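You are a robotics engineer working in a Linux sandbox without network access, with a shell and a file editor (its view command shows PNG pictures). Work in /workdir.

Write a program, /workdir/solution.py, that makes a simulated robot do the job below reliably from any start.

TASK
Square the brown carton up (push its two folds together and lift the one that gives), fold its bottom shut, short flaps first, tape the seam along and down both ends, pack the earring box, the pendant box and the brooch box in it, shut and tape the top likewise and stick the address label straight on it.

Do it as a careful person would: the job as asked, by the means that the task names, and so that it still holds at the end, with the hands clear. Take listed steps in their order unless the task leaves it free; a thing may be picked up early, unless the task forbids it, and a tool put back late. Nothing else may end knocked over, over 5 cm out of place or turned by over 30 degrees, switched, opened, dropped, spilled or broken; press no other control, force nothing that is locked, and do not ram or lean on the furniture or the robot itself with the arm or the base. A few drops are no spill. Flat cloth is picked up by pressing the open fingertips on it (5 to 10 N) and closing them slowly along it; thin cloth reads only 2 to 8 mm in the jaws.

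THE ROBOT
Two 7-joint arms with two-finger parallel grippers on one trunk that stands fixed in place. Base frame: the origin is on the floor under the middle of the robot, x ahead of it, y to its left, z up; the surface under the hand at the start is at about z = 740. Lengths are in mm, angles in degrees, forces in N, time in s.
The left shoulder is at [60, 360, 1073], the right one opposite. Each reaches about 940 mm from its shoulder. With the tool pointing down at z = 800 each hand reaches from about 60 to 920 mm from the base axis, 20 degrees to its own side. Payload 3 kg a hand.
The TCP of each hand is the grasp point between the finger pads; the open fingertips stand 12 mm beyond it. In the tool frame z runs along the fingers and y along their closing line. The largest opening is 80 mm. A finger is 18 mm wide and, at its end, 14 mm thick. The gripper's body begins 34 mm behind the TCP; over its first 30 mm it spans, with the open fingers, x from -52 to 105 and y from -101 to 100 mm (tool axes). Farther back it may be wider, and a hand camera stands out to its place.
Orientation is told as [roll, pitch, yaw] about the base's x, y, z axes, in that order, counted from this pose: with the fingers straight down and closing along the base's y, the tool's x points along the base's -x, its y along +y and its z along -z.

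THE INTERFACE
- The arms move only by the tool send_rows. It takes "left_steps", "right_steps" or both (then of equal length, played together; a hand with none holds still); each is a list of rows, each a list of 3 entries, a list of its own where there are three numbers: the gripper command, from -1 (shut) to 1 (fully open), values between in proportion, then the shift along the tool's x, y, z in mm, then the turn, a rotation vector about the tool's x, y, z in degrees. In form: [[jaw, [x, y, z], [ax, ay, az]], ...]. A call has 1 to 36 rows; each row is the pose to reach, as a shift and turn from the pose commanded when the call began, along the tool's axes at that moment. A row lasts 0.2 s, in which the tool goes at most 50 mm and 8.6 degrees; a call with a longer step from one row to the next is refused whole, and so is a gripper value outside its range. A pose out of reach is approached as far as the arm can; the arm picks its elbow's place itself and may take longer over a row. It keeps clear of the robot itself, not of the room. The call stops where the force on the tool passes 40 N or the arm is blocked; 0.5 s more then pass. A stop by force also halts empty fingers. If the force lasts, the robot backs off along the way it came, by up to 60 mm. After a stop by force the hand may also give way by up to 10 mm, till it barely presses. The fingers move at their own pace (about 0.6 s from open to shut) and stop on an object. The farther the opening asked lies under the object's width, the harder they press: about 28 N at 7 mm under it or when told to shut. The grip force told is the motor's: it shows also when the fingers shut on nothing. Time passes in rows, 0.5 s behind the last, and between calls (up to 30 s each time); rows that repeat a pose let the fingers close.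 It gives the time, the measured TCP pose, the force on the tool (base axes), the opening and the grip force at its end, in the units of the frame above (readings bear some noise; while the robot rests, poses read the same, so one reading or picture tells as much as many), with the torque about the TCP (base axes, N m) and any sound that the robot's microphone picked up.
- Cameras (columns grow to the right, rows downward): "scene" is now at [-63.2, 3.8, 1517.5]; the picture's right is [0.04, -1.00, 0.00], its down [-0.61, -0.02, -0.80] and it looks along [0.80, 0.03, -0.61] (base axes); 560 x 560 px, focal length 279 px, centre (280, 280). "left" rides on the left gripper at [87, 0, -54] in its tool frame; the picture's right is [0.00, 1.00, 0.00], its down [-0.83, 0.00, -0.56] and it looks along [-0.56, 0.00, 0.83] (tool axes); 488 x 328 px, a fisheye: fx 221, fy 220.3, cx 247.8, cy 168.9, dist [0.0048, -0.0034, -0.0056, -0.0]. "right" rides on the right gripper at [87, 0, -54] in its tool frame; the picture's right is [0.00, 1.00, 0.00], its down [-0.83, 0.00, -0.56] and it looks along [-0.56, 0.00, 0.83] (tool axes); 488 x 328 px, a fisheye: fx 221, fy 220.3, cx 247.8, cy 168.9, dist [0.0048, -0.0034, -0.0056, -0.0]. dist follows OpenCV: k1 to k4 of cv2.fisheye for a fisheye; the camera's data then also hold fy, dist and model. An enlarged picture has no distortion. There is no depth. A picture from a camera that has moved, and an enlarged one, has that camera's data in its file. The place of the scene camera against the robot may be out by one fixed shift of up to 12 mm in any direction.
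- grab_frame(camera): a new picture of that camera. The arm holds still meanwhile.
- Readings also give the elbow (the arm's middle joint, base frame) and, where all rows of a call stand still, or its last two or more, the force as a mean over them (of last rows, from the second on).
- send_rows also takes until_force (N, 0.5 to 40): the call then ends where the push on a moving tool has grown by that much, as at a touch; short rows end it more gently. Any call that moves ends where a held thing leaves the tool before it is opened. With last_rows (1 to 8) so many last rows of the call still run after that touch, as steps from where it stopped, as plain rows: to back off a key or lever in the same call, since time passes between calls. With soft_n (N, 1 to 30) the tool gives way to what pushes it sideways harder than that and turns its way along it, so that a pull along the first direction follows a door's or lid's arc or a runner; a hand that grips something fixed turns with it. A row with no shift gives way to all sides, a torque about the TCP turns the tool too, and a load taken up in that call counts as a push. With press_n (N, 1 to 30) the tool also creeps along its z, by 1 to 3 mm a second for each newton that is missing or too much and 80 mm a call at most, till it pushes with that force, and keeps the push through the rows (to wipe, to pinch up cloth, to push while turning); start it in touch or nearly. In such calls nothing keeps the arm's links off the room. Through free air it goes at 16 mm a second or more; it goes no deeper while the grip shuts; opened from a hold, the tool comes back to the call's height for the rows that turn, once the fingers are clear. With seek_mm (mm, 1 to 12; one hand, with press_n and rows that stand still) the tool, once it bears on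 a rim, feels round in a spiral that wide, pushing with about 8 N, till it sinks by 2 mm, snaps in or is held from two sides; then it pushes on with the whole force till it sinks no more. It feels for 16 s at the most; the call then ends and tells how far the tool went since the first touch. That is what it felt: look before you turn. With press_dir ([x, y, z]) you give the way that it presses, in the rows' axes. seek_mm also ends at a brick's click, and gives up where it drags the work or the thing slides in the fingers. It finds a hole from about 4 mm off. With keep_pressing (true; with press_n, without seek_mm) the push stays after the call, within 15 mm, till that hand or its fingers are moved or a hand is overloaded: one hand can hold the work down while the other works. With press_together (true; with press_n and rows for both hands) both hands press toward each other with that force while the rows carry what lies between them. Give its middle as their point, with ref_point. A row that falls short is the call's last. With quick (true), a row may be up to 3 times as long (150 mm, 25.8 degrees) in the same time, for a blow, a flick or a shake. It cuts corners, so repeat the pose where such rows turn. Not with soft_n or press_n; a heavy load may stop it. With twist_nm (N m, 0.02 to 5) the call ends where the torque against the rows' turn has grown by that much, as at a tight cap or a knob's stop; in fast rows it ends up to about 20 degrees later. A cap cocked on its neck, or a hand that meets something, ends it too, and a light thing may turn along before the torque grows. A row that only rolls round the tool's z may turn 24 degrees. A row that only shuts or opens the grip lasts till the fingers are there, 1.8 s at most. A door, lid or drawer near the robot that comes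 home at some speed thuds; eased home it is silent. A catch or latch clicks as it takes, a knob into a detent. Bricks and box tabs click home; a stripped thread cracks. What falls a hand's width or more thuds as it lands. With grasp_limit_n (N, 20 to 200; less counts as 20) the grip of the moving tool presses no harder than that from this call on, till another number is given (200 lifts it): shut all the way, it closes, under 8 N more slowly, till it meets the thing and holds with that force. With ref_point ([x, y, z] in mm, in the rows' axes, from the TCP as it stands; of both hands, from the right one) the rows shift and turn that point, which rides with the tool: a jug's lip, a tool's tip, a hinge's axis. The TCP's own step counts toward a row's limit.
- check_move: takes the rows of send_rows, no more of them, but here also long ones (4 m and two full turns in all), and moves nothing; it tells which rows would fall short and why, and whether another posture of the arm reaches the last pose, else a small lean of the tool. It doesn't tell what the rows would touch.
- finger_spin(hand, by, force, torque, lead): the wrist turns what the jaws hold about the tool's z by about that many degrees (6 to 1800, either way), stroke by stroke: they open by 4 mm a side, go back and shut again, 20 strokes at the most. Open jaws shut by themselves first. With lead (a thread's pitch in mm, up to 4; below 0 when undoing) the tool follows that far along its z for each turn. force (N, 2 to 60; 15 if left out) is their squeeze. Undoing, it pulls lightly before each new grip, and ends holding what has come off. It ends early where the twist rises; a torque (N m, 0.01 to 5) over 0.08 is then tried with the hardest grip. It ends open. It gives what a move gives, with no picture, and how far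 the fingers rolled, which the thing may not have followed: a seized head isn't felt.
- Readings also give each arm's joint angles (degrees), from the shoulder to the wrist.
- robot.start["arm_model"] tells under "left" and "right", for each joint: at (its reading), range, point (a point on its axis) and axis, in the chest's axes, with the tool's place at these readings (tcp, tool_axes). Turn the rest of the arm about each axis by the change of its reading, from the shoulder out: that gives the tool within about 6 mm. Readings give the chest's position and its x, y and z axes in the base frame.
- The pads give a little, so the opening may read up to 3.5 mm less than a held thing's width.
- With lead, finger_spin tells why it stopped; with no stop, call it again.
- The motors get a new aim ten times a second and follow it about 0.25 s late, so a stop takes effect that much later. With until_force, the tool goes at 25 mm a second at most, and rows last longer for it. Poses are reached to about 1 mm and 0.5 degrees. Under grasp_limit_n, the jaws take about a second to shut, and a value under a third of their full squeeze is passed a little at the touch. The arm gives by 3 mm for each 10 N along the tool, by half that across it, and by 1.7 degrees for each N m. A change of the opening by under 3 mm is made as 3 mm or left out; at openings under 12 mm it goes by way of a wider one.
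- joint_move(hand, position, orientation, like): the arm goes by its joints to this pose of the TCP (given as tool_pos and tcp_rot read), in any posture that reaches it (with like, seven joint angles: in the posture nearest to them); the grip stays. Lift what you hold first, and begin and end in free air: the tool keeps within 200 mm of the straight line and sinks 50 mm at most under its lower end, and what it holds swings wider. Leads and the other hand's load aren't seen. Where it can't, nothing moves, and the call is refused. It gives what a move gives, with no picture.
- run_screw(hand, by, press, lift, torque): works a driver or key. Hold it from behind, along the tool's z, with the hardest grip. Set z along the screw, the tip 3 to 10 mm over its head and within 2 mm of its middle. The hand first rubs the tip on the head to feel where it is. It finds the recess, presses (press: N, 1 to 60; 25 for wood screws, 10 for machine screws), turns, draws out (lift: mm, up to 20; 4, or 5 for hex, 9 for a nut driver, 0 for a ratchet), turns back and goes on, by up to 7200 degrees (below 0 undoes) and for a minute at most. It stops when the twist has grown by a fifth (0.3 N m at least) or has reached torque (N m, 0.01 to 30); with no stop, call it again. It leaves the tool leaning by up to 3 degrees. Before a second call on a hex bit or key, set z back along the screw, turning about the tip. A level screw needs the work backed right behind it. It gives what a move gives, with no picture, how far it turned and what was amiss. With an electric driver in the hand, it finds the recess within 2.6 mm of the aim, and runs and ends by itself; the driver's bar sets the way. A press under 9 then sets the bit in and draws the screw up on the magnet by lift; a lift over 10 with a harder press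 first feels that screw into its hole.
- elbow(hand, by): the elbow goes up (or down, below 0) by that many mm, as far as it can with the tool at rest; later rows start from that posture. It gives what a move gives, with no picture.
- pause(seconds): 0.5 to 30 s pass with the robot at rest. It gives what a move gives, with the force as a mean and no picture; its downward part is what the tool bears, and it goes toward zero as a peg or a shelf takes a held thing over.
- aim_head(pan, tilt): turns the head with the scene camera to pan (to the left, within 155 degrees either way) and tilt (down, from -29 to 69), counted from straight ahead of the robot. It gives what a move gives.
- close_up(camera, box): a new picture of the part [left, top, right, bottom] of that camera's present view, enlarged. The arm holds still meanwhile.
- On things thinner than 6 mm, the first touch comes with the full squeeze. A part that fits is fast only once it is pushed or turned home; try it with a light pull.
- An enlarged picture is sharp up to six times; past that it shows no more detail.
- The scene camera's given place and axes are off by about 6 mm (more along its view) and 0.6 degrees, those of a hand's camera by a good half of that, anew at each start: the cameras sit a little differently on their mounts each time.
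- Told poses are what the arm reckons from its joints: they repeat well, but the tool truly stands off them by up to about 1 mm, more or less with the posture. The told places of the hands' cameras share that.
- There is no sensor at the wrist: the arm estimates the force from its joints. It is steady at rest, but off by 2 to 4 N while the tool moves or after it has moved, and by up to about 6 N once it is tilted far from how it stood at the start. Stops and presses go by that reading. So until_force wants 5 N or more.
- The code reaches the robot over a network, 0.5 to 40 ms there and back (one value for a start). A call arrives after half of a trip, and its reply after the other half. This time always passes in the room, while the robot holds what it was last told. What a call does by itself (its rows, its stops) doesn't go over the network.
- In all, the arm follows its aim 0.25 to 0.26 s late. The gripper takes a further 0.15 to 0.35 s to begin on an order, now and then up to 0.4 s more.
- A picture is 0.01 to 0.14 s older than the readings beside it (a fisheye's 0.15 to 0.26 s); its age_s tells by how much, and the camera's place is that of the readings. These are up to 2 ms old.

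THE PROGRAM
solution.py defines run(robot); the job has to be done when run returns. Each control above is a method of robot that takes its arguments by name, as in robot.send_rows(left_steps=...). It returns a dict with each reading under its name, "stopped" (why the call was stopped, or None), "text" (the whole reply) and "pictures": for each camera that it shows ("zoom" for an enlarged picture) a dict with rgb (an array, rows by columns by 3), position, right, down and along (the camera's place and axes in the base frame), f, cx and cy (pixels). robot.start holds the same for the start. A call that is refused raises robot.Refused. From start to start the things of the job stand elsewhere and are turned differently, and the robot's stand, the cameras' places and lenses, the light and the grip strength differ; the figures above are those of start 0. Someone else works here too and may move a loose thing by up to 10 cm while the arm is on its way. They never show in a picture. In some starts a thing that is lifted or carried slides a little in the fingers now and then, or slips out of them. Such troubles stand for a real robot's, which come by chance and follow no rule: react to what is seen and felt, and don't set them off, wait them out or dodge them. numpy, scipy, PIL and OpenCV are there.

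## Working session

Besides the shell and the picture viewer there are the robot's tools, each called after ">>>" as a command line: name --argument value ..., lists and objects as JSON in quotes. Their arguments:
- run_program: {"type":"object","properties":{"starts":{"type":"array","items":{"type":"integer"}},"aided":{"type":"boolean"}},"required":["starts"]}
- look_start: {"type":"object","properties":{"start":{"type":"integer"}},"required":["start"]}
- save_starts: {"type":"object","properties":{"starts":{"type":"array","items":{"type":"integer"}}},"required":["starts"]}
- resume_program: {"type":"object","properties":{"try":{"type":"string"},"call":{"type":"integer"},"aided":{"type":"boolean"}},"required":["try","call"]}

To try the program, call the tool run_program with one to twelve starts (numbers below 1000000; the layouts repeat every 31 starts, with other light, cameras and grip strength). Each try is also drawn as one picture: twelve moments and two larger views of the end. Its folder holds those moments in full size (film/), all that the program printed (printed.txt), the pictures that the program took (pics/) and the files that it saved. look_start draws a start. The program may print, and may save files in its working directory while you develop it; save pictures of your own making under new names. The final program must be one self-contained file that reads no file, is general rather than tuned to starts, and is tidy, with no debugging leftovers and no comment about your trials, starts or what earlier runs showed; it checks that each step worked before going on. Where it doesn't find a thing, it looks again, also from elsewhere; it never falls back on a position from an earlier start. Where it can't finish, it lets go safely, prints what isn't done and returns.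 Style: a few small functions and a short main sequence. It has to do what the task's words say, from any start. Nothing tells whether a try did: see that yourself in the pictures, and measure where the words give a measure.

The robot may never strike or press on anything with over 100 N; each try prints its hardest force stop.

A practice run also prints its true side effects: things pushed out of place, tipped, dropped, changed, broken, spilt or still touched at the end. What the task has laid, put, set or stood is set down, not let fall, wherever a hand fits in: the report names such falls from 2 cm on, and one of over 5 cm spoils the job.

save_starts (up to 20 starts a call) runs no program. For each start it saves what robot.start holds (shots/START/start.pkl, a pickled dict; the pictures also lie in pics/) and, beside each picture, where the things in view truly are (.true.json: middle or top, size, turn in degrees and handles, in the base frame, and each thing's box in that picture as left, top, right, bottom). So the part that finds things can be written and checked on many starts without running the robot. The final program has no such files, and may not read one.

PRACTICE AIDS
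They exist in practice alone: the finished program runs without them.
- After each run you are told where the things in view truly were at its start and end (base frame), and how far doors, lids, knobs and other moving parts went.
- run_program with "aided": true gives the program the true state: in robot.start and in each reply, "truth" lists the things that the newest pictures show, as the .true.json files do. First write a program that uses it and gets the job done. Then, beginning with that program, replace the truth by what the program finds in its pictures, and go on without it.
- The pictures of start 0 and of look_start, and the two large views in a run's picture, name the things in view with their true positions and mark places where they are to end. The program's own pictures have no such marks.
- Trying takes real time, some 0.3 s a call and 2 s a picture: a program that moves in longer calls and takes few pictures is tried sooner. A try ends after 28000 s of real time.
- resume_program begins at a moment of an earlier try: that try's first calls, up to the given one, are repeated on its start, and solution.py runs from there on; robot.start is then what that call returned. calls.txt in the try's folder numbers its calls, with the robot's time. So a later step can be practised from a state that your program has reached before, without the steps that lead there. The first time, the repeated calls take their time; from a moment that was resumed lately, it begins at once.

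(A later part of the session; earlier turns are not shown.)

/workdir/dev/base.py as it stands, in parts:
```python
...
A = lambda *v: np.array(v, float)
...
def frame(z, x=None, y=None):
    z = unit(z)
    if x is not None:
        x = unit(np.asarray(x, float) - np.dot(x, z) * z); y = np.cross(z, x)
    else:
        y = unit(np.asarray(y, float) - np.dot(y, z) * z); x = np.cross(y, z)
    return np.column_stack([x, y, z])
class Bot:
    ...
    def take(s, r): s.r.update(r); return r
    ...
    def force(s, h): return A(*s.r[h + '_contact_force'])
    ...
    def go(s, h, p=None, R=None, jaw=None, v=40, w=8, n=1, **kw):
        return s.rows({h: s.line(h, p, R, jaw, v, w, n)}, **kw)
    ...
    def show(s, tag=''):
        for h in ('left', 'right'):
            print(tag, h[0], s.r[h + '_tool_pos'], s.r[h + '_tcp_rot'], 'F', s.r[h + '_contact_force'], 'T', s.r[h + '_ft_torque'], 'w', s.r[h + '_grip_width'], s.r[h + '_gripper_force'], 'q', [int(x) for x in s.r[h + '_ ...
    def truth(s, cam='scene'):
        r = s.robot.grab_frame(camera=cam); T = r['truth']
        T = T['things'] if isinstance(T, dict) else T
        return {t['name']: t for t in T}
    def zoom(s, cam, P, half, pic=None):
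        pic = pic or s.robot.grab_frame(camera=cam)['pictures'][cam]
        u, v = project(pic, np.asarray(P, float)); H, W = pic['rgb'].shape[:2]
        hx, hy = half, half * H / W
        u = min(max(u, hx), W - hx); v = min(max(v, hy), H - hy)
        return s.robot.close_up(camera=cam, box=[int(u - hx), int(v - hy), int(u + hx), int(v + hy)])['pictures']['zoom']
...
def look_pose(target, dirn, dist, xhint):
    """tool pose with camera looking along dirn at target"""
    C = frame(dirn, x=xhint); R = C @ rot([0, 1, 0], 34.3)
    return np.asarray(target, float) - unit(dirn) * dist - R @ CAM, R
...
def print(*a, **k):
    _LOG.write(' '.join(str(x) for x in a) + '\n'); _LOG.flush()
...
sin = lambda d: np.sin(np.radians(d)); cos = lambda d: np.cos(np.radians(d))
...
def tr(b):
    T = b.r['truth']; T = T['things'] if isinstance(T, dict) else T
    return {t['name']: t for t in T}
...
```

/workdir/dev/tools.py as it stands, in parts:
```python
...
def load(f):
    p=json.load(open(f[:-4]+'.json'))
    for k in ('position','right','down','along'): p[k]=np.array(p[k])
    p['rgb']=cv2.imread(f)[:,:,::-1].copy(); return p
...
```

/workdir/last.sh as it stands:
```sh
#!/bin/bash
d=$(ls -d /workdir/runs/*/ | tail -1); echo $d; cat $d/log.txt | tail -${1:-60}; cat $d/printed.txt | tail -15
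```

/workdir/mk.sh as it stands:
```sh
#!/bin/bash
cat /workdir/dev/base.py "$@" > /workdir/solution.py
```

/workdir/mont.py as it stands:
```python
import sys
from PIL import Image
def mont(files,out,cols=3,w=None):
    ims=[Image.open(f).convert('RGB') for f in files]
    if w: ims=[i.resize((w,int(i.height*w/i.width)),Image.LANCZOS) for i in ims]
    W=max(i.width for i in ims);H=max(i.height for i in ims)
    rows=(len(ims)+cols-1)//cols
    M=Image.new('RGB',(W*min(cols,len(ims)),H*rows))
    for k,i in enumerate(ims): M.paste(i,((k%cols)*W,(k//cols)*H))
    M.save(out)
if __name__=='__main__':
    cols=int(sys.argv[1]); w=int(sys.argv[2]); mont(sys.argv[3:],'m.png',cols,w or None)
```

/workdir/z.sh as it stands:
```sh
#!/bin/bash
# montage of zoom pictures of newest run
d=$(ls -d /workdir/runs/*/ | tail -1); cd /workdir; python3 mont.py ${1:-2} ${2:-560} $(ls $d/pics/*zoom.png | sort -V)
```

```bash
cd /workdir && for f in e3 e4 e8 e9 e12 e13 e14 e15 e16 e18; do echo "#### $f"; cat dev/$f.py; done
```

```text
#### e3
def run(robot):
    b=Bot(robot)
    C=A(643,-160,740); X=A(cos(-92),sin(-92),0); Y=np.cross(Z,X)
    RL=frame(-Z,x=X)
    RR=frame(-Z,x=X)
    pl=C-X*(110+9+3)+Z*13.5
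    pr=C+X*(260+9+6)+Z*14
    b.go2((pl+Z*150,RL),(pr+Z*150,RR))
    b.go2((pl+A(0,0,30),RL),(pr+Z*30,RR)); b.go2((pl,RL),(pr,RR),v=10); b.show()
    pl=C-X*(110+9); pl[2]=753.5;pr=C+X*(260+9); pr[2]=754
    b.truth()
    b.go2((pl+X*13,),(pr-X*13,),v=4); sf(b,'sq')
    for th in [4,8,12,16,22,28,34,40,46,52,58,64,70,76]:
        s=np.interp(th,[0,8,20,40,80],[13,13,7,3,2])
        t=np.clip(th-20,0,42)
        Q=rot(Y,-t)@RL
        c=pl+RL@A(9,0,12)+Z*t/45*7
        b.go2((c-Q@A(9,0,12)+X*s,Q),(pr-X*(s+150*(1-cos(th))-3.5*sin(th))+Z*150*(sin(th)-.035),),v=8); sf(b,th)
    b.zoom('scene',C+X*75,70)
    p=b.cmd['right'][0]
    for k in range(6):
        b.go('right',b.cmd['right'][0]+X*8-Z*2,n=2);sf(b,'rel')
    b.take(robot.pause(seconds=10));sf(b,'wait')
#### e4
def run(robot):
    b=Bot(robot)
    b.truth()
    C=A(643,-162,740); X=A(cos(-92),sin(-92),0); Y=np.cross(Z,X)
    def left(th,s):
        t=np.clip(th-22,20,52); Q=frame(X*sin(t)-Z*cos(t),x=X)
        h=18*sin(t)+2+np.clip(th-70,0,20)*.3
        return C+X*(-110-3.5/sin(th)+max(h-3.5,0)*cos(th)/sin(th)*0+s)+Z*h-Q@A(9,0,12),Q
    w=36
    def right(th,press,shift=0):
        c=C+X*(110+150*cos(th)+shift)+Z*(3.5+150*sin(th))
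        t=min(50,(180-th)/2); z=-X*sin(t)-Z*cos(t); Q=frame(z,x=-Y)
        depth=(w/2)/np.tan(np.radians(max(th,80)/2))-3.5/sin(max(th,80)/2)
        return c+z*(depth-12)-press*(X*cos(th)+Z*sin(th)),Q,w/40-1
    p,Q,j=right(25,0)
    b.go('right',b.cmd['right'][0]+Z*80); b.go('right',p+A(0,-25,60),Q,j); b.go('right',p+X*15,Q,v=15)
    b.go('left',*left(25,0),v=10); b.show()
    for th in (30,40,50,60,70,80):
        b.go2(left(th,2),right(th,np.interp(th,[60,80],[0,3])),v=8,w=4); sf(b,th)
    b.zoom('scene',C+Z*60,70)
    b.go('right',*right(82,6),v=3); sf(b,'press')
    b.go('left',b.cmd['left'][0]-X*30+Z*30,v=10); b.go('left',b.cmd['left'][0]-X*150+Z*150); sf(b,'left off')
    for th in (90,100,110,120,135,150,160,170,175):
        b.go('right',*right(th,np.interp(th,[90,130,170],[6,2,0])),v=8,w=4); sf(b,th)
    b.zoom('scene',C+Z*60,70)
    for th in (150,130,110,100,90,80,70,60):
        b.go('right',*right(th,-1),v=12,w=4); sf(b,th)
    b.go('right',b.cmd['right'][0]+X*50+Z*50,v=10); sf(b)
    b.take(robot.pause(seconds=10));sf(b,'wait')
#### e8
def run(robot):
    b=Bot(robot)
    b.truth()
    C=A(642,-163,743.5); X=A(cos(-92),sin(-92),0); Y=np.cross(Z,X)
    w=16; j=w/40-1; e=A(0,w/2+13.5,12)
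    RL=frame(X,x=-Y); RR=frame(-X,x=-Y)
    def sq(th,over):
        d=X*cos(th)+Z*sin(th); n=X*sin(th)-Z*cos(th)
        return (C-X*110+d*97-n*3.5+X*over-RL@e,RL,j),(C+X*110+d*143+n*3.5-X*over-RR@e,RR,j)
    l,r=sq(61,-40)
    b.go2((l[0]+Z*80,)+l[1:],(r[0]+Z*80,)+r[1:]); b.go2(l,r,v=25); b.show()
    b.go2(*sq(61,-5),v=15); b.go2(*sq(61,1),v=3); sf(b,61)
    for th in (68,75,82,90): b.go2(*sq(th,2),v=6); sf(b,th)
    b.go2(*sq(90,8),v=3); sf(b,'sq'); b.show()
    b.zoom('scene',C+Z*60,70)
    l,r=sq(90,8); O=C+Z*75
    def held(ang,c):
        Q=rot(X,-ang); return [(c+Q@(p-O),Q@R,jj) for p,R,jj in (l,r)]
    b.go2(*held(0,O+Z*85),v=15); sf(b,'up')
    P=[held(a,O+Z*85) for a in np.linspace(0,90,16)[1:]]
    b.rows({'left':[p[0] for p in P],'right':[p[1] for p in P]}); sf(b,'rolled'); b.show()
    c=O.copy(); c[2]=868
    b.go2(*held(90,c),v=8); sf(b,'down'); b.zoom('scene',c,70); print(b.truth())
    (pl,_,_),(pr,_,_)=held(90,c)
    for k in (5,10,15,20,30,50):
        b.go2((pl-X*k,),(pr+X*k,),v=4); sf(b,k)
    b.zoom('scene',c,70); print(b.truth())
#### e9
def run(robot):
    b=Bot(robot)
    b.truth()
    H=917; O=A(642.5,-162.5,H); X=A(cos(-92),sin(-92),0); Y=np.cross(Z,X)
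    def short(s,beta): return fold_pose(O+X*110*s-Z*3.9,-X*s,-Y,beta,38)
    l,r=short(-1,-25),short(1,-25)
    b.go2((l[0]-X*40+Z*30,)+l[1:],(r[0]+X*40+Z*30,)+r[1:]); b.go2(l,r)
    for be in (0,20,40,60,80,95,110,125,135,100,80,60,45):
        b.go2(short(-1,be),short(1,be),v=6); sf(b,be)
    l,r=short(-1,45),short(1,45)
    def near(beta,r=45,t=48): return fold_pose(O-Y*75-X*60,Y,-X,beta,r,tilt=t,w=72,finger=-1)
    RP=frame(-Y*sin(25)-Z*cos(25),x=-Y)
    def press(h): return O+Z*h-RP@A(-9,0,12)+Y*3,RP,1
    b.go2((l[0]-X*60+Z*60,),(r[0]+X*40+Z*90,)); sf(b,'free')
    n=near(-20)
    b.go2((n[0]-X*120-Y*60+Z*40,)+n[1:],press(110)); b.go2((n[0]-Y*40,),press(50)); b.go2(n,press(-3),v=8); sf(b,'press'); b.show()
    b.zoom('scene',O,70)
    for be in (0,15,30,45,55): b.go('left',*near(be),v=6); sf(b,be)
    b.zoom('scene',O,70)
    b.go('right',*press(20),v=10); sf(b); b.go('right',*press(110)); sf(b)
    for be in (70,80,93): b.go('left',*near(be),v=6); sf(b,be)
    def far(beta): return fold_pose(O+Y*75+X*60,-Y,X,beta,55,tilt=20,w=0,finger=1)
    p,R,j=far(-25)
    b.go('right',p+Z*80,R,j); b.go('right',p,v=20); b.show()
    for be in (0,20,40,60,75,85,92): b.go('right',*far(be),v=6,w=4); sf(b,be)
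    b.zoom('scene',O,70)
    for t in (30,15,0): b.go('left',*near(93,t=t),w=5); sf(b,t)
    b.go('right',b.cmd['right'][0]+Z*40,v=15); b.go('right',b.cmd['right'][0]+X*150+Z*60); sf(b,'off')
    b.zoom('scene',O,70)
#### e12
def gunpose(roller,T,tilt,gu=-182):
    u=-Z*cos(tilt)-T*sin(tilt); a=np.cross(Z,T)
    w=np.cross(a,u)
    R=frame(-a,x=-u); return roller+u*gu+w*36,R
def run(robot):
    b=Bot(robot)
    b.truth()
    H=917; O=A(642.5,-162.5,H); X=A(cos(-92),sin(-92),0); Y=np.cross(Z,X)
    def short(s,beta): return fold_pose(O+X*110*s-Z*3.9,-X*s,-Y,beta,38,tilt=min(45,(190-beta)*.7))
    for be in (145,155,168,150,130,110,90,70):
        b.go2(short(-1,be),short(1,be),v=5,w=4); sf(b,be)
    l,r=short(-1,70),short(1,70)
    b.go2((l[0]-X*60+Z*60,),(r[0]+X*40+Z*110,)); sf(b,'free')
    R=frame(-Z,x=-X); p=O-Y*76.75+Z*66
    b.go('left',b.cmd['left'][0]+A(-50,80,0))
    b.go('right',p+Z*50,R,0.1); b.go('right',p,v=15); b.go('right',jaw=-1,n=4); sf(b,'pinch')
    O2=A(635,-180,H); P=[]
    for k in np.linspace(0,1,21)[1:]:
        Q=rot(Z,92*k); P.append((O+(O2-O)*k+Q@(p-O)+Z*min(1,k*10,(1-k)*10)*2,Q@R,-1))
    b.rows({'right':P}); sf(b,'turned'); b.go('right',jaw=0,n=4); b.go('right',b.cmd['right'][0]+Z*50); sf(b); 
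    O=O2; X=A(1,0,0); Y=A(0,1,0)
    def lg(s,beta): return fold_pose(O+Y*75*s+X*30,-Y*s,-X*s,beta,45,tilt=48,w=70)
    b.go('right',b.cmd['right'][0]-Y*80,rot(Z,90)@b.cmd['right'][1])
    l,r=lg(1,-20),lg(-1,-20)
    b.go2((l[0]+Y*30+Z*50,)+l[1:],(r[0]-Y*30+Z*50,)+r[1:]); b.go2(l,r,v=20); b.show()
    for be in (0,15,30,45,60,75,90,98): b.go2(lg(1,be),lg(-1,be),v=6); sf(b,be)
    b.zoom('scene',O,70)
    for be in (75,55,35): b.go('left',*lg(1,be),v=10)
    sf(b,'left off')
    RV=frame(-Z,x=-X); hp=O-X*80+Z*15.5
    b.go('left',b.cmd['left'][0]+Z*40+Y*20-X*110); b.go('left',hp+Y*14+Z*70,RV,0); sf(b)
    for y,z in ((14,45),(8,30),(3,15),(0,0),(0,-6),(0,-10)): b.go('left',hp+Y*y+Z*z,v=8); sf(b,z)
    b.go('right',b.cmd['right'][0]+Z*40-Y*40,v=15); sf(b,'off')
    b.go('right',A(650,-450,1000),rot(Z,90)@R0); b.go('right',A(650,-560,950),R0,0.3)
    b.zoom('scene',O,70)
    g=b.truth('right')['red tape gun']; print(g)
    u=A(cos(g['yaw']),sin(g['yaw']),0); w=np.cross(Z,u)
    hp=A(*g['handles'][0])+u*53; R=frame(-Z,x=-u)
    b.go('right',hp+Z*40,R); b.go('right',hp,v=10)
    b.go('right',jaw=-1,n=5); b.go('right',hp+Z*30,v=8);b.go('right',hp+Z*250,v=25); b.truth(); sf(b)
    b.go('right',*gunpose(O+X*150-Y*150+Z*50,-X,0)); b.show()
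#### e13
def gunpose(roller,T,tilt,gu=-182):
    u=-Z*cos(tilt)-T*sin(tilt); a=np.cross(Z,T)
    w=np.cross(a,u)
    R=frame(-a,x=-u); return roller+u*gu+w*36,R
def run(robot):
    b=Bot(robot)
    b.cmd['left']=(b.cmd['left'][0]-Z*7,b.cmd['left'][1])
    b.go('right',A(680,-550,1020))
    g=see_gun(robot.grab_frame(camera='right')['pictures']['right']); print(g)
    c,u,_=g['handle']; u=A(*u,0); R=frame(-Z,x=-u)
    b.go('right',A(*c,1000)+u*60,R)
    g=see_gun(robot.grab_frame(camera='right')['pictures']['right']); print(g)
    c,u,_=g['handle']; u=A(*u,0); R=frame(-Z,x=-u); hub=A(*g['hub'][0],0); c=A(*c,0); print(np.degrees(np.arctan2(u[1],u[0])),(hub-c)@u,(hub-c)@np.cross(Z,u))
    hp=c+u*((hub-c)@u-77)+Z*769
    b.go('right',hp+Z*70,R); b.go('right',hp,v=15)
    b.go('right',jaw=-1,n=5); b.go('right',hp+Z*30,v=8);b.go('right',hp+Z*250,v=25); b.truth(); sf(b)
    O=A(638,-179,917); X=A(cos(-2),sin(-2),0); Y=np.cross(Z,X)
    b.go('right',*gunpose(O+X*150-Y*150+Z*50,-X,0)); b.show()
    print(b.truth().get('red tape gun'))
    b.zoom('scene',O+X*50,70)
#### e14
def gunpose(roller,T,tilt,gu=-182):
    u=-Z*cos(tilt)-T*sin(tilt); a=np.cross(Z,T)
    w=np.cross(a,u)
    R=frame(-a,x=-u); return roller+u*gu+w*36,R
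def rep(b,tag):
    T=tr(b); g=T.get('red tape gun',{})
    print(tag,A(*b.r['right_tool_pos']),'F',b.force('right'),'T',b.r['right_ft_torque'],'w',b.r['right_grip_width'],'| L',b.force('left'),T.get('brown carton',{}).get('centre'),[l for l in b.r['text'].split('\n') if 'ound' in l or 'heard' in l],[n for n in T if 'tape' in n and 'gun' not in n])
def run(robot):
    b=Bot(robot)
    b.cmd['left']=(b.cmd['left'][0]-Z*7,b.cmd['left'][1])
    b.go('right',A(620,-520,1020),R0)
    O=A(638.5,-179.5,919); X=A(cos(-2),sin(-2),0); Y=np.cross(Z,X)
    def G(x,z,t,y=0): return gunpose(O+X*x+Z*z+Y*y,-X,t)
    b.go('right',*G(60,0,0,-200)); b.show()
    b.go('right',*G(150,-20,-10,-150)); b.show()
    b.go('right',*G(145,-50,-15,0),v=20); b.show(); b.truth()
    for x in (130,126,122,118,114):
        b.go('right',*G(x,-50,-15),v=4); rep(b,x)
    b.zoom('scene',O+X*100,50)
    for z in (-40,-25,-10,0):
        b.go('right',*G(116,z,-15),v=4); rep(b,z)
    for a in (20,45,70,90):
        b.go('right',*G(113.5+np.interp(a,[0,90],[2.5,0])*cos(a),np.interp(a,[0,90],[2.5,9])*sin(a),-15+a*.2),v=3,w=3); rep(b,('arc',a))
    for x in (100,80,60,40):
        b.go('right',*G(x,9,3),v=6); rep(b,x)
    b.zoom('scene',O+X*60,50)
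    print(b.r['text'])
#### e15
def run(robot):
    b=Bot(robot)
    O=A(638.5,-179.5,919); X=A(cos(-2),sin(-2),0); Y=np.cross(Z,X)
    def G(x,z,t,y=0): return gunpose(O+X*x+Z*z+Y*y,-X,t)
    b.cmd['right']=G(40,9,3); b.truth()
    b.go('left',b.cmd['left'][0]+Z*30,v=6); rep(b,'left up')
    b.go('left',b.cmd['left'][0]+Y*200+Z*30); b.go('left',*look_pose(O,A(0,-1,-.8),260,Y)); b.truth(); rep(b,'left away')
    b.zoom('scene',O+X*60,50); b.zoom('left',O,120)
    for x in (10,-30,-70,-100):
        b.go('right',*G(x,9,15),v=6); rep(b,x)
    b.zoom('scene',O+X*60,50); b.zoom('left',O,120)
#### e16
def run(robot):
    b=Bot(robot)
    O=A(638.5,-178.5,919); X=A(cos(-2),sin(-2),0); Y=np.cross(Z,X)
    def G(x,z,t,y=0): return gunpose(O+X*x+Z*z+Y*y,-X,t)
    b.cmd['right']=G(-100,9,15,-1); b.truth()
    b.go('right',*G(-105,8,45),w=5); rep(b,'tilt')
    RL=frame(-Y*sin(30)-Z*cos(30),x=Y); tip=O+X*30+Y*45
    pl=tip-RL@A(-9,0,12)
    b.go('left',pl+Z*50,RL,jaw=1); b.go('left',pl+Z*5,v=15); b.go('left',pl-Z*6,v=4); rep(b,'hold')
    for x,z,t in ((-112,9,50),(-120,8,55),(-126,2,60),(-128,-6,62),(-127,-14,62),(-124,-14,62),(-121,-14,62),(-121,-30,62),(-121,-45,62),(-121,-60,62)):
        b.go('right',*G(x,z,t),v=4,w=3); rep(b,(x,z))
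    b.show()
    b.zoom('scene',O-X*110,50)
    for t in (55,48,42,38,34,30):
        b.go('right',*G(-122,-60,t),w=3); rep(b,('tilt',t))
    b.zoom('scene',O-X*110,50)
    for x in (15,20,30,45):
        b.go('right',*G(-113.5-x,-60,30),v=3); rep(b,('away',x))
    b.zoom('scene',O-X*110,50)
    b.go('right',*G(-113.5-60,-55,30,-120),v=20); rep(b,('side',x))
    b.zoom('scene',O-X*110,50)
#### e18
def run(robot):
    b=Bot(robot); b.truth()
    H=917; O=A(635,-180,H); X=A(1,0,0); Y=A(0,1,0)
    def lg(s,beta,x,r=52,f=1): return fold_pose(O+Y*75*s+X*x,-Y*s,-X,beta,r,tilt=48,w=70,finger=f)
    RP=frame(Y*sin(25)-Z*cos(25),x=Y)
    def press(h): return O+Z*h-RP@A(-9,0,12)-Y*5,RP,1
    b.go('right',b.cmd['right'][0]+Z*20,rot(Z,-80)@b.cmd['right'][1])
    l=lg(1,-20,-60)
    b.go2((l[0]+Y*40+Z*40,)+l[1:],press(110)); b.show()
    b.go('right',*press(30)); b.go2(l,press(-4),v=8); sf(b,'press'); b.show()
    b.zoom('scene',O,70)
    for be in (0,15,30,45,55): b.go('left',*lg(1,be,-60),v=6); sf(b,be)
    b.zoom('scene',O,70)
    b.go('right',*press(20),v=10); sf(b); b.go('right',press(110)[0]-Y*30); sf(b)
    r=lg(-1,-20,40,60)
    b.go('right',r[0]-Y*40+Z*90,frame(-Z,x=-X)); 
    for be in (70,80,90,99): b.go('left',*lg(1,be,-60),v=6); sf(b,be)
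    b.go('right',r[0]-Y*20+Z*30,*r[1:]); b.go('right',*r,v=15); b.show()
    for be in (0,15,30,45,60,75,90,95): b.go('right',*lg(-1,be,40,60),v=6); sf(b,be)
    b.zoom('scene',O,70)
    for be in (75,55,35): b.go2(lg(1,be,-60),lg(-1,be,40,60),v=10); sf(b,be)
    b.go2((b.cmd['left'][0]+Z*50+Y*30,),(b.cmd['right'][0]+Z*50-Y*130,)); sf(b,'free')
    RV=frame(-Z,x=-X); hp=O-X*80+Z*15.5
    b.go('left',hp+Z*80,RV,0.3); sf(b)
    for z in (50,40,30,20,10,0,-6,-10): b.go('left',hp+Z*z,v=8); sf(b,z)
    b.zoom('scene',O,70)
```

View /workdir/start0/pics/000_scene.png

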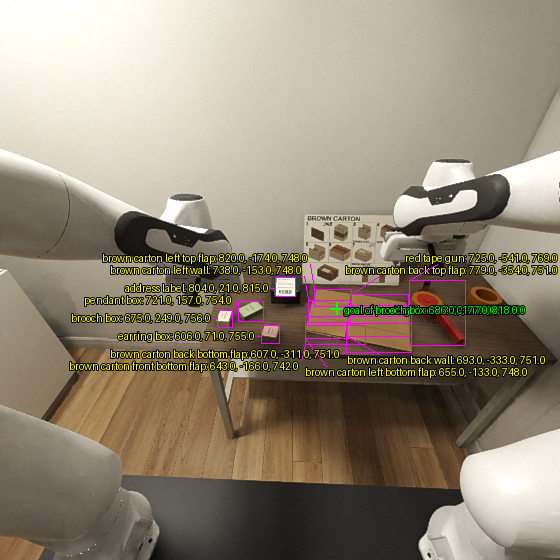

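```bash
cd /workdir && cat summ.py && python3 summ.py && python3 -c "
import json
T=json.load(open('shots/0/pics/'+[f for f in __import__('os').listdir('shots/0/pics') if 'scene' in f and 'true' in f][0]))
T=T['things'] if isinstance(T,dict) else T
for t in T: print({k:v for k,v in t.items() if k!='box'})
"
```

```text
import json
for s in range(31):
    T={}
    for c in ('scene','left','right'):
        for t in json.load(open(f'shots/{s}/pics/000_{c}.true.json'))['things']:
            T[t['name']]=t
    out=[]
    for n in ['brown carton','brown carton inside','red tape gun','address label','earring box','pendant box','brooch box']:
        t=T.get(n)
        if t: out.append(f"{n.split()[-1] if 'box' not in n else n[:3]} {[int(x) for x in t.get('centre',t.get('top'))]} {[int(x) for x in t['size']]} {t['yaw']:.0f}")
    print(s,' | '.join(out), [n for n in T if 'carton' not in n and n not in ['red tape gun','address label','earring box','pendant box','brooch box']])
0 carton [729, -187, 742] [220, 101, 4] -104 | inside [686, -177, 818] [208, 138] -104 | gun [725, -541, 769] [307, 125, 58] 8 | label [804, 21, 815] [76, 114, 0] -90 | ear [606, 71, 755] [52, 52, 30] -10 | pen [721, 157, 754] [52, 85, 28] -142 | bro [675, 249, 756] [56, 45, 32] 178 []
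1 carton [710, -149, 742] [220, 101, 4] -64 | inside [670, -168, 818] [208, 138] -64 | gun [766, -484, 769] [307, 125, 58] 10 | label [908, 179, 815] [76, 114, 0] -92 | ear [796, 85, 755] [52, 52, 30] 18 | pen [756, 248, 754] [52, 85, 28] 52 | bro [674, 118, 756] [56, 45, 32] 171 []
2 carton [668, -182, 742] [220, 101, 4] -97 | inside [624, -177, 818] [208, 138] -97 | label [852, 97, 815] [76, 114, 0] -94 | ear [690, -5, 755] [52, 52, 30] 87 | pen [674, 206, 754] [52, 85, 28] 101 | bro [812, -20, 756] [56, 45, 32] -153 ['label feeder']
3 carton [680, -186, 742] [220, 101, 4] -74 | inside [637, -198, 818] [208, 138] -74 | label [879, 11, 815] [76, 114, 0] -98 | ear [620, 41, 755] [52, 52, 30] 161 | pen [681, 157, 754] [52, 85, 28] 137 | bro [705, -12, 756] [56, 45, 32] 13 []
4 carton [715, -120, 742] [220, 101, 4] -90 | inside [670, -120, 818] [208, 138] -90 | label [840, 135, 815] [76, 114, 0] -90 | ear [723, 204, 755] [52, 52, 30] 68 | pen [587, 212, 754] [52, 85, 28] 167 | bro [691, 111, 756] [56, 45, 32] 172 ['label feeder']
5 carton [715, -270, 742] [220, 101, 4] -90 | inside [670, -270, 818] [208, 138] -90 | label [840, -15, 815] [76, 114, 0] -90 | ear [597, -24, 755] [52, 52, 30] 143 | pen [698, 119, 754] [52, 85, 28] -50 | bro [749, -40, 756] [56, 45, 32] 151 ['label feeder']
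6 carton [730, -254, 742] [220, 101, 4] -99 | inside [686, -247, 818] [208, 138] -99 | gun [749, -621, 769] [307, 125, 58] 10 | label [840, 35, 815] [76, 114, 0] -90 | ear [653, 165, 755] [52, 52, 30] -102 | pen [860, -89, 754] [52, 85, 28] -171 | bro [732, 80, 756] [56, 45, 32] -1 ['label feeder']
7 carton [715, -220, 742] [220, 101, 4] -90 | inside [670, -220, 818] [208, 138] -90 | label [840, 35, 815] [76, 114, 0] -90 | ear [597, 0, 755] [52, 52, 30] -44 | pen [584, 166, 754] [52, 85, 28] -99 | bro [735, 62, 756] [56, 45, 32] -167 ['label feeder']
8 carton [743, -186, 742] [220, 101, 4] -96 | inside [699, -181, 818] [208, 138] -96 | label [869, 86, 815] [76, 114, 0] -76 | ear [611, 24, 755] [52, 52, 30] 179 | pen [630, 181, 754] [52, 85, 28] 76 | bro [747, 81, 756] [56, 45, 32] 140 ['label feeder']
9 inside [699, -141, 818] [208, 138] -114 | label [747, 199, 815] [76, 114, 0] -79 | ear [632, 47, 755] [52, 52, 30] -144 | pen [631, 229, 754] [52, 85, 28] -140 | bro [729, 51, 756] [56, 45, 32] -166 ['label feeder']
10 carton [685, -142, 742] [220, 101, 4] -77 | inside [642, -152, 818] [208, 138] -77 | label [894, 125, 815] [76, 114, 0] -110 | ear [770, 171, 755] [52, 52, 30] -7 | pen [646, 234, 754] [52, 85, 28] -28 | bro [732, 32, 756] [56, 45, 32] -172 []
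11 carton [668, -186, 742] [220, 101, 4] -97 | inside [624, -181, 818] [208, 138] -97 | gun [755, -617, 769] [307, 125, 58] -1 | label [772, 64, 815] [76, 114, 0] -87 | ear [620, 12, 755] [52, 52, 30] -56 | pen [629, 164, 754] [52, 85, 28] -16 | bro [713, 211, 756] [56, 45, 32] -84 ['label feeder']
12 carton [714, -146, 742] [220, 101, 4] -79 | inside [670, -155, 818] [208, 138] -79 | label [882, 154, 815] [76, 114, 0] -108 | ear [784, 292, 755] [52, 52, 30] -101 | pen [772, 144, 754] [52, 85, 28] 150 | bro [685, 35, 756] [56, 45, 32] -64 ['label feeder']
13 carton [715, -120, 742] [220, 101, 4] -90 | inside [670, -120, 818] [208, 138] -90 | gun [749, -521, 769] [307, 125, 58] 10 | label [840, 135, 815] [76, 114, 0] -90 | ear [730, 163, 755] [52, 52, 30] 152 | pen [567, 192, 754] [52, 85, 28] 3 | bro [584, 65, 756] [56, 45, 32] -54 ['label feeder']
14 carton [683, -167, 742] [220, 101, 4] -65 | inside [642, -186, 818] [208, 138] -65 | label [827, 145, 815] [76, 114, 0] -107 | ear [678, 63, 755] [52, 52, 30] 5 | pen [831, 13, 754] [52, 85, 28] -101 | bro [623, 157, 756] [56, 45, 32] -129 ['label feeder']
15 carton [673, -141, 742] [220, 101, 4] -82 | inside [629, -148, 818] [208, 138] -82 | label [895, 163, 815] [76, 114, 0] -112 | ear [674, 140, 755] [52, 52, 30] -143 | pen [776, 242, 754] [52, 85, 28] 165 | bro [786, 50, 756] [56, 45, 32] -171 ['label feeder']
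16 carton [672, -306, 742] [220, 101, 4] -87 | inside [628, -308, 818] [208, 138] -87 | label [858, -4, 815] [76, 114, 0] -89 | ear [702, 27, 755] [52, 52, 30] -179 | pen [624, -46, 754] [52, 85, 28] 7 | bro [757, -133, 756] [56, 45, 32] -164 ['label feeder']
17 carton [691, -157, 742] [220, 101, 4] -94 | inside [646, -154, 818] [208, 138] -94 | gun [777, -512, 769] [307, 125, 58] 8 | label [812, 129, 815] [76, 114, 0] -77 | ear [645, 122, 755] [52, 52, 30] 70 | pen [607, 253, 754] [52, 85, 28] -72 | bro [717, 11, 756] [56, 45, 32] -74 ['label feeder']
18 carton [730, -295, 742] [220, 101, 4] -95 | inside [686, -292, 818] [208, 138] -95 | label [856, 11, 815] [76, 114, 0] -83 | ear [663, -113, 755] [52, 52, 30] -16 | pen [736, 106, 754] [52, 85, 28] 92 | bro [608, 17, 756] [56, 45, 32] 22 []
19 carton [667, -108, 742] [220, 101, 4] -96 | inside [623, -103, 818] [208, 138] -96 | gun [760, -494, 769] [307, 125, 58] 13 | label [801, 240, 815] [76, 114, 0] -79 | ear [712, 117, 755] [52, 52, 30] -134 | pen [626, 237, 754] [52, 85, 28] -95 | bro [585, 345, 756] [56, 45, 32] -108 []
20 carton [650, -164, 742] [220, 101, 4] -91 | inside [605, -164, 818] [208, 138] -91 | label [841, 148, 815] [76, 114, 0] -83 | ear [621, 175, 755] [52, 52, 30] 40 | pen [736, 119, 754] [52, 85, 28] -112 | bro [718, 1, 756] [56, 45, 32] -144 ['label feeder']
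21 carton [643, -160, 742] [220, 101, 4] -92 | inside [598, -158, 818] [208, 138] -92 | label [873, 54, 815] [76, 114, 0] -94 | ear [590, 136, 755] [52, 52, 30] 4 | pen [768, 72, 754] [52, 85, 28] -57 | bro [768, 191, 756] [56, 45, 32] -169 ['label feeder']
22 inside [670, -270, 818] [208, 138] -90 | label [840, -15, 815] [76, 114, 0] -90 | ear [738, 62, 755] [52, 52, 30] -22 | pen [629, -19, 754] [52, 85, 28] -85 | bro [609, -111, 756] [56, 45, 32] -82 []
23 carton [705, -203, 742] [220, 101, 4] -77 | inside [661, -213, 818] [208, 138] -77 | label [838, 142, 815] [76, 114, 0] -83 | ear [758, -5, 755] [52, 52, 30] 154 | pen [696, 188, 754] [52, 85, 28] -93 | bro [877, -12, 756] [56, 45, 32] 0 ['label feeder']
24 carton [705, -98, 742] [220, 101, 4] -88 | inside [661, -99, 818] [208, 138] -88 | label [840, 135, 815] [76, 114, 0] -90 | ear [574, 87, 755] [52, 52, 30] -161 | pen [704, 83, 754] [52, 85, 28] 175 | bro [719, 265, 756] [56, 45, 32] 83 ['label feeder']
25 carton [698, -102, 742] [220, 101, 4] -77 | inside [654, -111, 818] [208, 138] -77 | gun [767, -522, 769] [307, 125, 58] 7 | label [828, 275, 815] [76, 114, 0] -69 | ear [682, 225, 755] [52, 52, 30] -7 | pen [688, 338, 754] [52, 85, 28] -88 | bro [841, 82, 756] [56, 45, 32] 75 ['label feeder']
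26 carton [715, -172, 742] [220, 101, 4] -94 | inside [670, -169, 818] [208, 138] -94 | label [828, 80, 815] [76, 114, 0] -65 | ear [612, 18, 755] [52, 52, 30] 151 | pen [660, 134, 754] [52, 85, 28] -44 | bro [713, 36, 756] [56, 45, 32] -88 ['label feeder']
27 carton [690, -201, 742] [220, 101, 4] -103 | inside [646, -191, 818] [208, 138] -103 | label [852, 137, 815] [76, 114, 0] -72 | ear [601, 147, 755] [52, 52, 30] -131 | pen [709, 145, 754] [52, 85, 28] 38 | bro [700, 30, 756] [56, 45, 32] -31 ['label feeder']
28 carton [679, -154, 742] [220, 101, 4] -84 | inside [635, -159, 818] [208, 138] -84 | label [828, 102, 815] [76, 114, 0] -75 | ear [618, 64, 755] [52, 52, 30] -135 | pen [713, 58, 754] [52, 85, 28] -2 | bro [658, 216, 756] [56, 45, 32] -20 ['label feeder']
29 carton [650, -111, 742] [220, 101, 4] -82 | inside [606, -117, 818] [208, 138] -82 | label [857, 222, 815] [76, 114, 0] -80 | ear [672, 292, 755] [52, 52, 30] -49 | pen [829, 68, 754] [52, 85, 28] 56 | bro [632, 69, 756] [56, 45, 32] 122 []
30 carton [715, -170, 742] [220, 101, 4] -90 | inside [670, -170, 818] [208, 138] -90 | label [840, 85, 815] [76, 114, 0] -90 | ear [615, 4, 755] [52, 52, 30] -58 | pen [643, 169, 754] [52, 85, 28] 24 | bro [782, 193, 756] [56, 45, 32] -168 ['label feeder']
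{'name': 'brown carton', 'centre': [729.0, -187.0, 742.0], 'size': [220.0, 101.0, 4.0], 'yaw': -104.0, 'tilt': 0, 'foot_top_z': [740.0, 743.0]}
{'name': 'earring box', 'centre': [606.0, 71.0, 755.0], 'size': [52.0, 52.0, 30.0], 'yaw': -10.0, 'tilt': 0, 'foot_top_z': [740.0, 770.0]}
{'name': 'brown carton inside', 'top': [686.0, -177.0, 818.0], 'size': [208.0, 138.0], 'yaw': -104.0}
{'name': 'pendant box', 'centre': [721.0, 157.0, 754.0], 'size': [52.0, 85.0, 28.0], 'yaw': -142.0, 'tilt': 0, 'foot_top_z': [740.0, 768.0]}
{'name': 'brooch box', 'centre': [675.0, 249.0, 756.0], 'size': [56.0, 45.0, 32.0], 'yaw': 178.0, 'tilt': 0, 'foot_top_z': [740.0, 772.0]}
{'name': 'address label', 'centre': [804.0, 21.0, 815.0], 'size': [76.0, 114.0, 0.0], 'yaw': -90.0, 'tilt': 0, 'foot_top_z': [814.0, 816.0]}
{'name': 'brown carton back bottom flap', 'centre': [607.0, -311.0, 751.0], 'handles': [[569.0, -339.0, 751.0]], 'moves': 'turns', 'axis': [-0.24, -0.97, 0.0], 'pivot': [644.0, -321.0, 751.0], 'now': 0.0, 'shut_open': [90.0, 0.0]}
{'name': 'brown carton right bottom flap', 'centre': [602.0, -346.0, 744.0], 'handles': [[579.0, -316.0, 744.0]], 'moves': 'turns', 'axis': [0.24, 0.97, -0.03], 'pivot': [639.0, -356.0, 744.0], 'now': -0.0, 'shut_open': [90.0, 0.0]}
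{'name': 'brown carton back wall', 'centre': [693.0, -333.0, 751.0], 'moves': 'turns', 'axis': [-0.97, 0.24, 0.0], 'pivot': [666.0, -440.0, 749.0], 'now': 178.0, 'shut_open': [90.0, 0.0]}
{'name': 'brown carton front bottom flap', 'centre': [643.0, -166.0, 742.0], 'handles': [[623.0, -124.0, 742.0]], 'moves': 'turns', 'axis': [0.24, 0.97, 0.0], 'pivot': [680.0, -175.0, 742.0], 'now': 0.0, 'shut_open': [90.0, 0.0]}
{'name': 'brown carton back top flap', 'centre': [779.0, -354.0, 751.0], 'handles': [[808.0, -361.0, 751.0]], 'moves': 'turns', 'axis': [0.24, 0.97, 0.0], 'pivot': [742.0, -345.0, 751.0], 'now': 0.0, 'shut_open': [90.0, 0.0]}
{'name': 'brown carton left bottom flap', 'centre': [655.0, -133.0, 748.0], 'handles': [[620.0, -149.0, 749.0]], 'moves': 'turns', 'axis': [-0.24, -0.97, 0.03], 'pivot': [692.0, -142.0, 748.0], 'now': 0.0, 'shut_open': [90.0, 0.0]}
{'name': 'red tape gun', 'centre': [725.0, -541.0, 769.0], 'size': [307.0, 125.0, 58.0], 'yaw': 8.0, 'tilt': 0, 'foot_top_z': [740.0, 798.0], 'handles': [[635.0, -571.0, 769.0]]}
{'name': 'brown carton left wall', 'centre': [738.0, -153.0, 748.0], 'moves': 'turns', 'axis': [-0.97, 0.24, 0.0], 'pivot': [719.0, -226.0, 749.0], 'now': 2.0, 'shut_open': [90.0, 0.0]}
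{'name': 'brown carton left top flap', 'centre': [820.0, -174.0, 748.0], 'handles': [[849.0, -181.0, 748.0]], 'moves': 'turns', 'axis': [0.24, 0.97, -0.03], 'pivot': [783.0, -165.0, 748.0], 'now': 0.0, 'shut_open': [90.0, 0.0]}
```

```bash
cd /workdir
cat > dev/e19.py <<'E'
def run(robot):
    b=Bot(robot)
    T=b.truth('left'); L=T['address label']; print(L,T.get('label feeder'))
    c=A(*L['centre']); u=A(cos(L['yaw']+90),sin(L['yaw']+90),0); w=np.cross(Z,u)
    b.go('left',*look_pose(c-u*30,u-Z*1.5,200,u)); b.show(); b.zoom('left',c-u*20,90)
    p,R=look_pose(c-u*40,u*.8-w*.7-Z*.12,230,A(0,0,1)); print(p)
    p,R=look_pose(c-u*40,u*.5-w*1-Z*.5,220,u); print(p)
    b.go('left',p,R); b.show(); b.zoom('left',c-u*20,90)
E
./mk.sh dev/e19.py
```

```text
(no output)
```

>>> run_program --starts '[5]' --aided true

```text
start 5: the program ran to its end; ended at 7 s after 7 calls; force stops 0; side effects: none; picture: runs/032_start5/film.png
truly, at the start (base frame, mm): brown carton middle [715.0, -270.0, 742.0], turned -90.0 degrees; earring box middle [597.0, -24.0, 755.0], turned 143.0 degrees; brown carton inside top [670.0, -270.0, 818.0], turned -90.0 degrees; pendant box middle [698.0, 119.0, 754.0], turned -50.0 degrees; brooch box middle [749.0, -40.0, 756.0], turned 151.0 degrees; address label middle [840.0, -15.0, 815.0], turned -90.0 degrees; brown carton front bottom flap middle [626.0, -270.0, 742.0], turned to 0.0 degrees (shut 90.0, open 0.0); brown carton left bottom flap middle [630.0, -235.0, 748.0], turned to 0.0 degrees (shut 90.0, open 0.0); brown carton back bottom flap middle [626.0, -420.0, 751.0], turned to 0.0 degrees (shut 90.0, open 0.0); label feeder middle [866.0, -15.0, 777.0], turned -90.0 degrees
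truly, at the end (base frame, mm): brown carton middle [715.0, -270.0, 742.0], turned -90.0 degrees; earring box middle [597.0, -24.0, 755.0], turned 143.0 degrees; brown carton inside top [670.0, -270.0, 818.0], turned -90.0 degrees; pendant box middle [698.0, 119.0, 754.0], turned -50.0 degrees; brooch box middle [749.0, -40.0, 756.0], turned 151.0 degrees; address label middle [840.0, -15.0, 815.0], turned -90.0 degrees; label feeder middle [866.0, -15.0, 777.0], turned -90.0 degrees; brown carton left wall middle [715.0, -235.0, 748.0], turned to 2.0 degrees (shut 90.0, open 0.0); brown carton left bottom flap middle [630.0, -235.0, 748.0], turned to 0.0 degrees (shut 90.0, open 0.0); brown carton left top flap middle [800.0, -235.0, 748.0], turned to 0.0 degrees (shut 90.0, open 0.0); brown carton front bottom flap middle [626.0, -270.0, 742.0], turned to 0.0 degrees (shut 90.0, open 0.0); brown carton front top flap middle [804.0, -270.0, 742.0], turned to 0.0 degrees (shut 90.0, open 0.0); brown carton back bottom flap middle [626.0, -420.0, 751.0], turned to 0.0 degrees (shut 90.0, open 0.0)
truly, parts that move: brown carton front bottom flap turns from 90 (shut) to 0 (open) degrees: 0 at the start, 0 to 0 on the way, 0 at the end; brown carton left bottom flap turns from 90 (shut) to 0 (open) degrees: 0 at the start, 0 to 0 on the way, 0 at the end; brown carton back bottom flap turns from 90 (shut) to 0 (open) degrees: 0 at the start, 0 to 0 on the way, 0 at the end; brown carton left wall turns from 90 (shut) to 0 (open) degrees: 2 at the start, 2 to 2 on the way, 2 at the end; brown carton left top flap turns from 90 (shut) to 0 (open) degrees: 0 at the start, 0 to 0 on the way, 0 at the end; brown carton front top flap turns from 90 (shut) to 0 (open) degrees: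 0 at the start, 0 to 0 on the way, 0 at the end; brown carton back wall turns from 90 (shut) to 0 (open) degrees: 178 at the start, 178 to 178 on the way, 178 at the end; brown carton back top flap turns from 90 (shut) to 0 (open) degrees: 0 at the start, 0 to 0 on the way, 0 at the end
```

```bash
cd /workdir && ./last.sh && ./z.sh 2 580
```

```text
/workdir/runs/032_start5/
{'name': 'address label', 'centre': [840.0, -15.0, 815.0], 'size': [76.0, 114.0, 0.0], 'yaw': -90.0, 'tilt': 0, 'foot_top_z': [814.0, 816.0]} {'name': 'label feeder', 'centre': [866.0, -15.0, 777.0], 'size': [120.0, 118.0, 75.0], 'yaw': -90.0, 'tilt': 0, 'foot_top_z': [740.0, 815.0]}
 l [716.9, -15.5, 880.9] [-0.5, 68.2, 179.6] F [1.1, 0.3, -0.3] T [-0.25, -0.08, -0.06] w 80.2 0.0 q [80, 83, -63, 71, 165, -12, 94]
 r [408.9, -311.4, 1074.9] [0.0, -0.1, 0.0] F [-0.3, 0.2, -0.2] T [-0.05, -0.01, 0.01] w 80.2 0.0 q [3, -35, 4, 151, 2, 63, 5]
[694.5  77.3 789.1]
[710.6  73.  859. ]
STOP  4 (row 4: joint 5, 7 at its end (1 is at the shoulder); short by 10.0 mm and 7.0 degrees)
 l [714.7, 14.7, 873.6] [43.4, 57.4, -142.6] F [1.8, 0.3, -0.8] T [-0.32, -0.06, -0.01] w 80.2 0.0 q [88, 83, -68, 91, 163, 10, 118]
 r [408.9, -311.3, 1074.8] [0.0, 0.0, 0.0] F [0.0, 1.2, 0.1] T [-0.34, 0.02, -0.01] w 80.2 0.0 q [3, -35, 4, 151, 2, 63, 5]
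```

View /workdir/m.png

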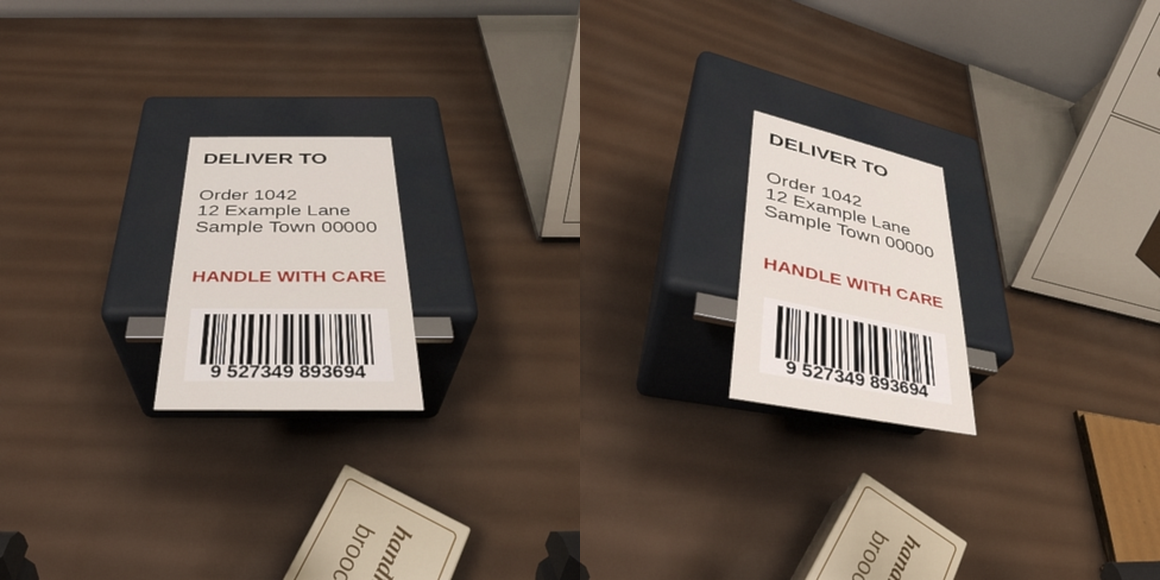

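```bash
cd /workdir && cat > dev/e20.py <<'E'
def run(robot):
    b=Bot(robot)
    T=b.truth('left'); L=T['address label']
    c=A(*L['centre']); u=A(cos(L['yaw']+90),sin(L['yaw']+90),0); w=np.cross(Z,u)
    def lab(tag):
        T=tr(b); L=T.get('address label',{})
        print(tag,A(*b.r['left_tool_pos']),'F',b.force('left'),'w',b.r['left_grip_width'],{k:L.get(k) for k in ('centre','yaw','tilt','foot_top_z')},[l for l in b.r['text'].split('\n') if 'heard' in l])
    tau=42; z=u*cos(tau)-Z*sin(tau); R=frame(z,x=w)
    tip=c-u*(57-15)-Z*1; p=tip-z*12
    # right camera as observer
    b.go('right',A(760,-250,930),frame(A(0,.15,-1),x=A(0,1,0))); b.show()
    b.go('left',p-u*40+Z*80,R,-0.2); b.go('left',p-u*30+Z*6,v=20); b.go('left',p,v=8); b.show()
    b.zoom('right',c,70)
    b.go('left',jaw=-1,n=5); b.truth('right'); lab('shut'); b.zoom('right',c,70)
    for k,(dx,dz) in enumerate(((2,6),(2,15),(5,30),(10,50),(20,70),(30,90),(60,120))):
        b.go('left',p-u*dx+Z*dz,v=5); lab((dx,dz))
        if k in (2,4,6): b.zoom('right',c+Z*dz/2-u*dx,90)
    b.take(robot.pause(seconds=2)); lab('wait'); b.zoom('scene',c+Z*90-u*60,40)
E
./mk.sh dev/e20.py
```

```text
(no output)
```

>>> run_program --starts '[7]' --aided true

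```text
start 7: the program ran to its end; ended at 25 s after 27 calls; force stops 0; side effects: post label is still touched; picture: runs/033_start7/film.png
truly, at the start (base frame, mm): brown carton middle [715.0, -220.0, 742.0], turned -90.0 degrees; earring box middle [597.0, 0.0, 755.0], turned -44.0 degrees; brown carton inside top [670.0, -220.0, 818.0], turned -90.0 degrees; pendant box middle [584.0, 166.0, 754.0], turned -99.0 degrees; brooch box middle [735.0, 62.0, 756.0], turned -167.0 degrees; address label middle [840.0, 35.0, 815.0], turned -90.0 degrees; brown carton back bottom flap middle [626.0, -370.0, 751.0], turned to 0.0 degrees (shut 90.0, open 0.0); brown carton front bottom flap middle [626.0, -220.0, 742.0], turned to 0.0 degrees (shut 90.0, open 0.0); brown carton left bottom flap middle [630.0, -185.0, 748.0], turned to 0.0 degrees (shut 90.0, open 0.0); brown carton back wall middle [715.0, -370.0, 751.0], turned to 178.0 degrees (shut 90.0, open 0.0); brown carton left wall middle [715.0, -185.0, 748.0], turned to 2.0 degrees (shut 90.0, open 0.0); label feeder middle [866.0, 35.0, 777.0], turned -90.0 degrees; brown carton back top flap middle [804.0, -370.0, 751.0], turned to 0.0 degrees (shut 90.0, open 0.0); brown carton front top flap middle [804.0, -220.0, 742.0], turned to 0.0 degrees (shut 90.0, open 0.0); brown carton left top flap middle [800.0, -185.0, 748.0], turned to 0.0 degrees (shut 90.0, open 0.0)
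truly, at the end (base frame, mm): brown carton middle [715.0, -220.0, 742.0], turned -90.0 degrees; earring box middle [597.0, 0.0, 755.0], turned -44.0 degrees; brown carton inside top [670.0, -220.0, 818.0], turned -90.0 degrees; pendant box middle [584.0, 166.0, 754.0], turned -99.0 degrees; brooch box middle [735.0, 62.0, 756.0], turned -167.0 degrees; address label middle [764.0, 35.0, 907.0], turned -90.0 degrees; brown carton front top flap middle [804.0, -220.0, 742.0], turned to 0.0 degrees (shut 90.0, open 0.0); brown carton left top flap middle [800.0, -185.0, 748.0], turned to 0.0 degrees (shut 90.0, open 0.0); brown carton left wall middle [715.0, -185.0, 748.0], turned to 2.0 degrees (shut 90.0, open 0.0); brown carton back top flap middle [804.0, -370.0, 751.0], turned to 0.0 degrees (shut 90.0, open 0.0); brown carton back wall middle [715.0, -370.0, 751.0], turned to 178.0 degrees (shut 90.0, open 0.0); label feeder middle [866.0, 35.0, 777.0], turned -90.0 degrees; brown carton left bottom flap middle [630.0, -185.0, 748.0], turned to 0.0 degrees (shut 90.0, open 0.0); brown carton front bottom flap middle [626.0, -220.0, 742.0], turned to 0.0 degrees (shut 90.0, open 0.0); brown carton back bottom flap middle [626.0, -370.0, 751.0], turned to 0.0 degrees (shut 90.0, open 0.0); carton leaflet middle [1006.0, -295.0, 873.0], turned -90.0 degrees
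truly, parts that move: brown carton back bottom flap turns from 90 (shut) to 0 (open) degrees: 0 at the start, 0 to 0 on the way, 0 at the end; brown carton front bottom flap turns from 90 (shut) to 0 (open) degrees: 0 at the start, 0 to 0 on the way, 0 at the end; brown carton left bottom flap turns from 90 (shut) to 0 (open) degrees: 0 at the start, 0 to 0 on the way, 0 at the end; brown carton back wall turns from 90 (shut) to 0 (open) degrees: 178 at the start, 178 to 178 on the way, 178 at the end; brown carton left wall turns from 90 (shut) to 0 (open) degrees: 2 at the start, 2 to 2 on the way, 2 at the end; brown carton back top flap turns from 90 (shut) to 0 (open) degrees: 0 at the start, 0 to 0 on the way, 0 at the end; brown carton front top flap turns from 90 (shut) to 0 (open) degrees: 0 at the start, 0 to 0 on the way, 0 at the end; brown carton left top flap turns from 90 (shut) to 0 (open) degrees: 0 at the start, 0 to 0 on the way, 0 at the end
```

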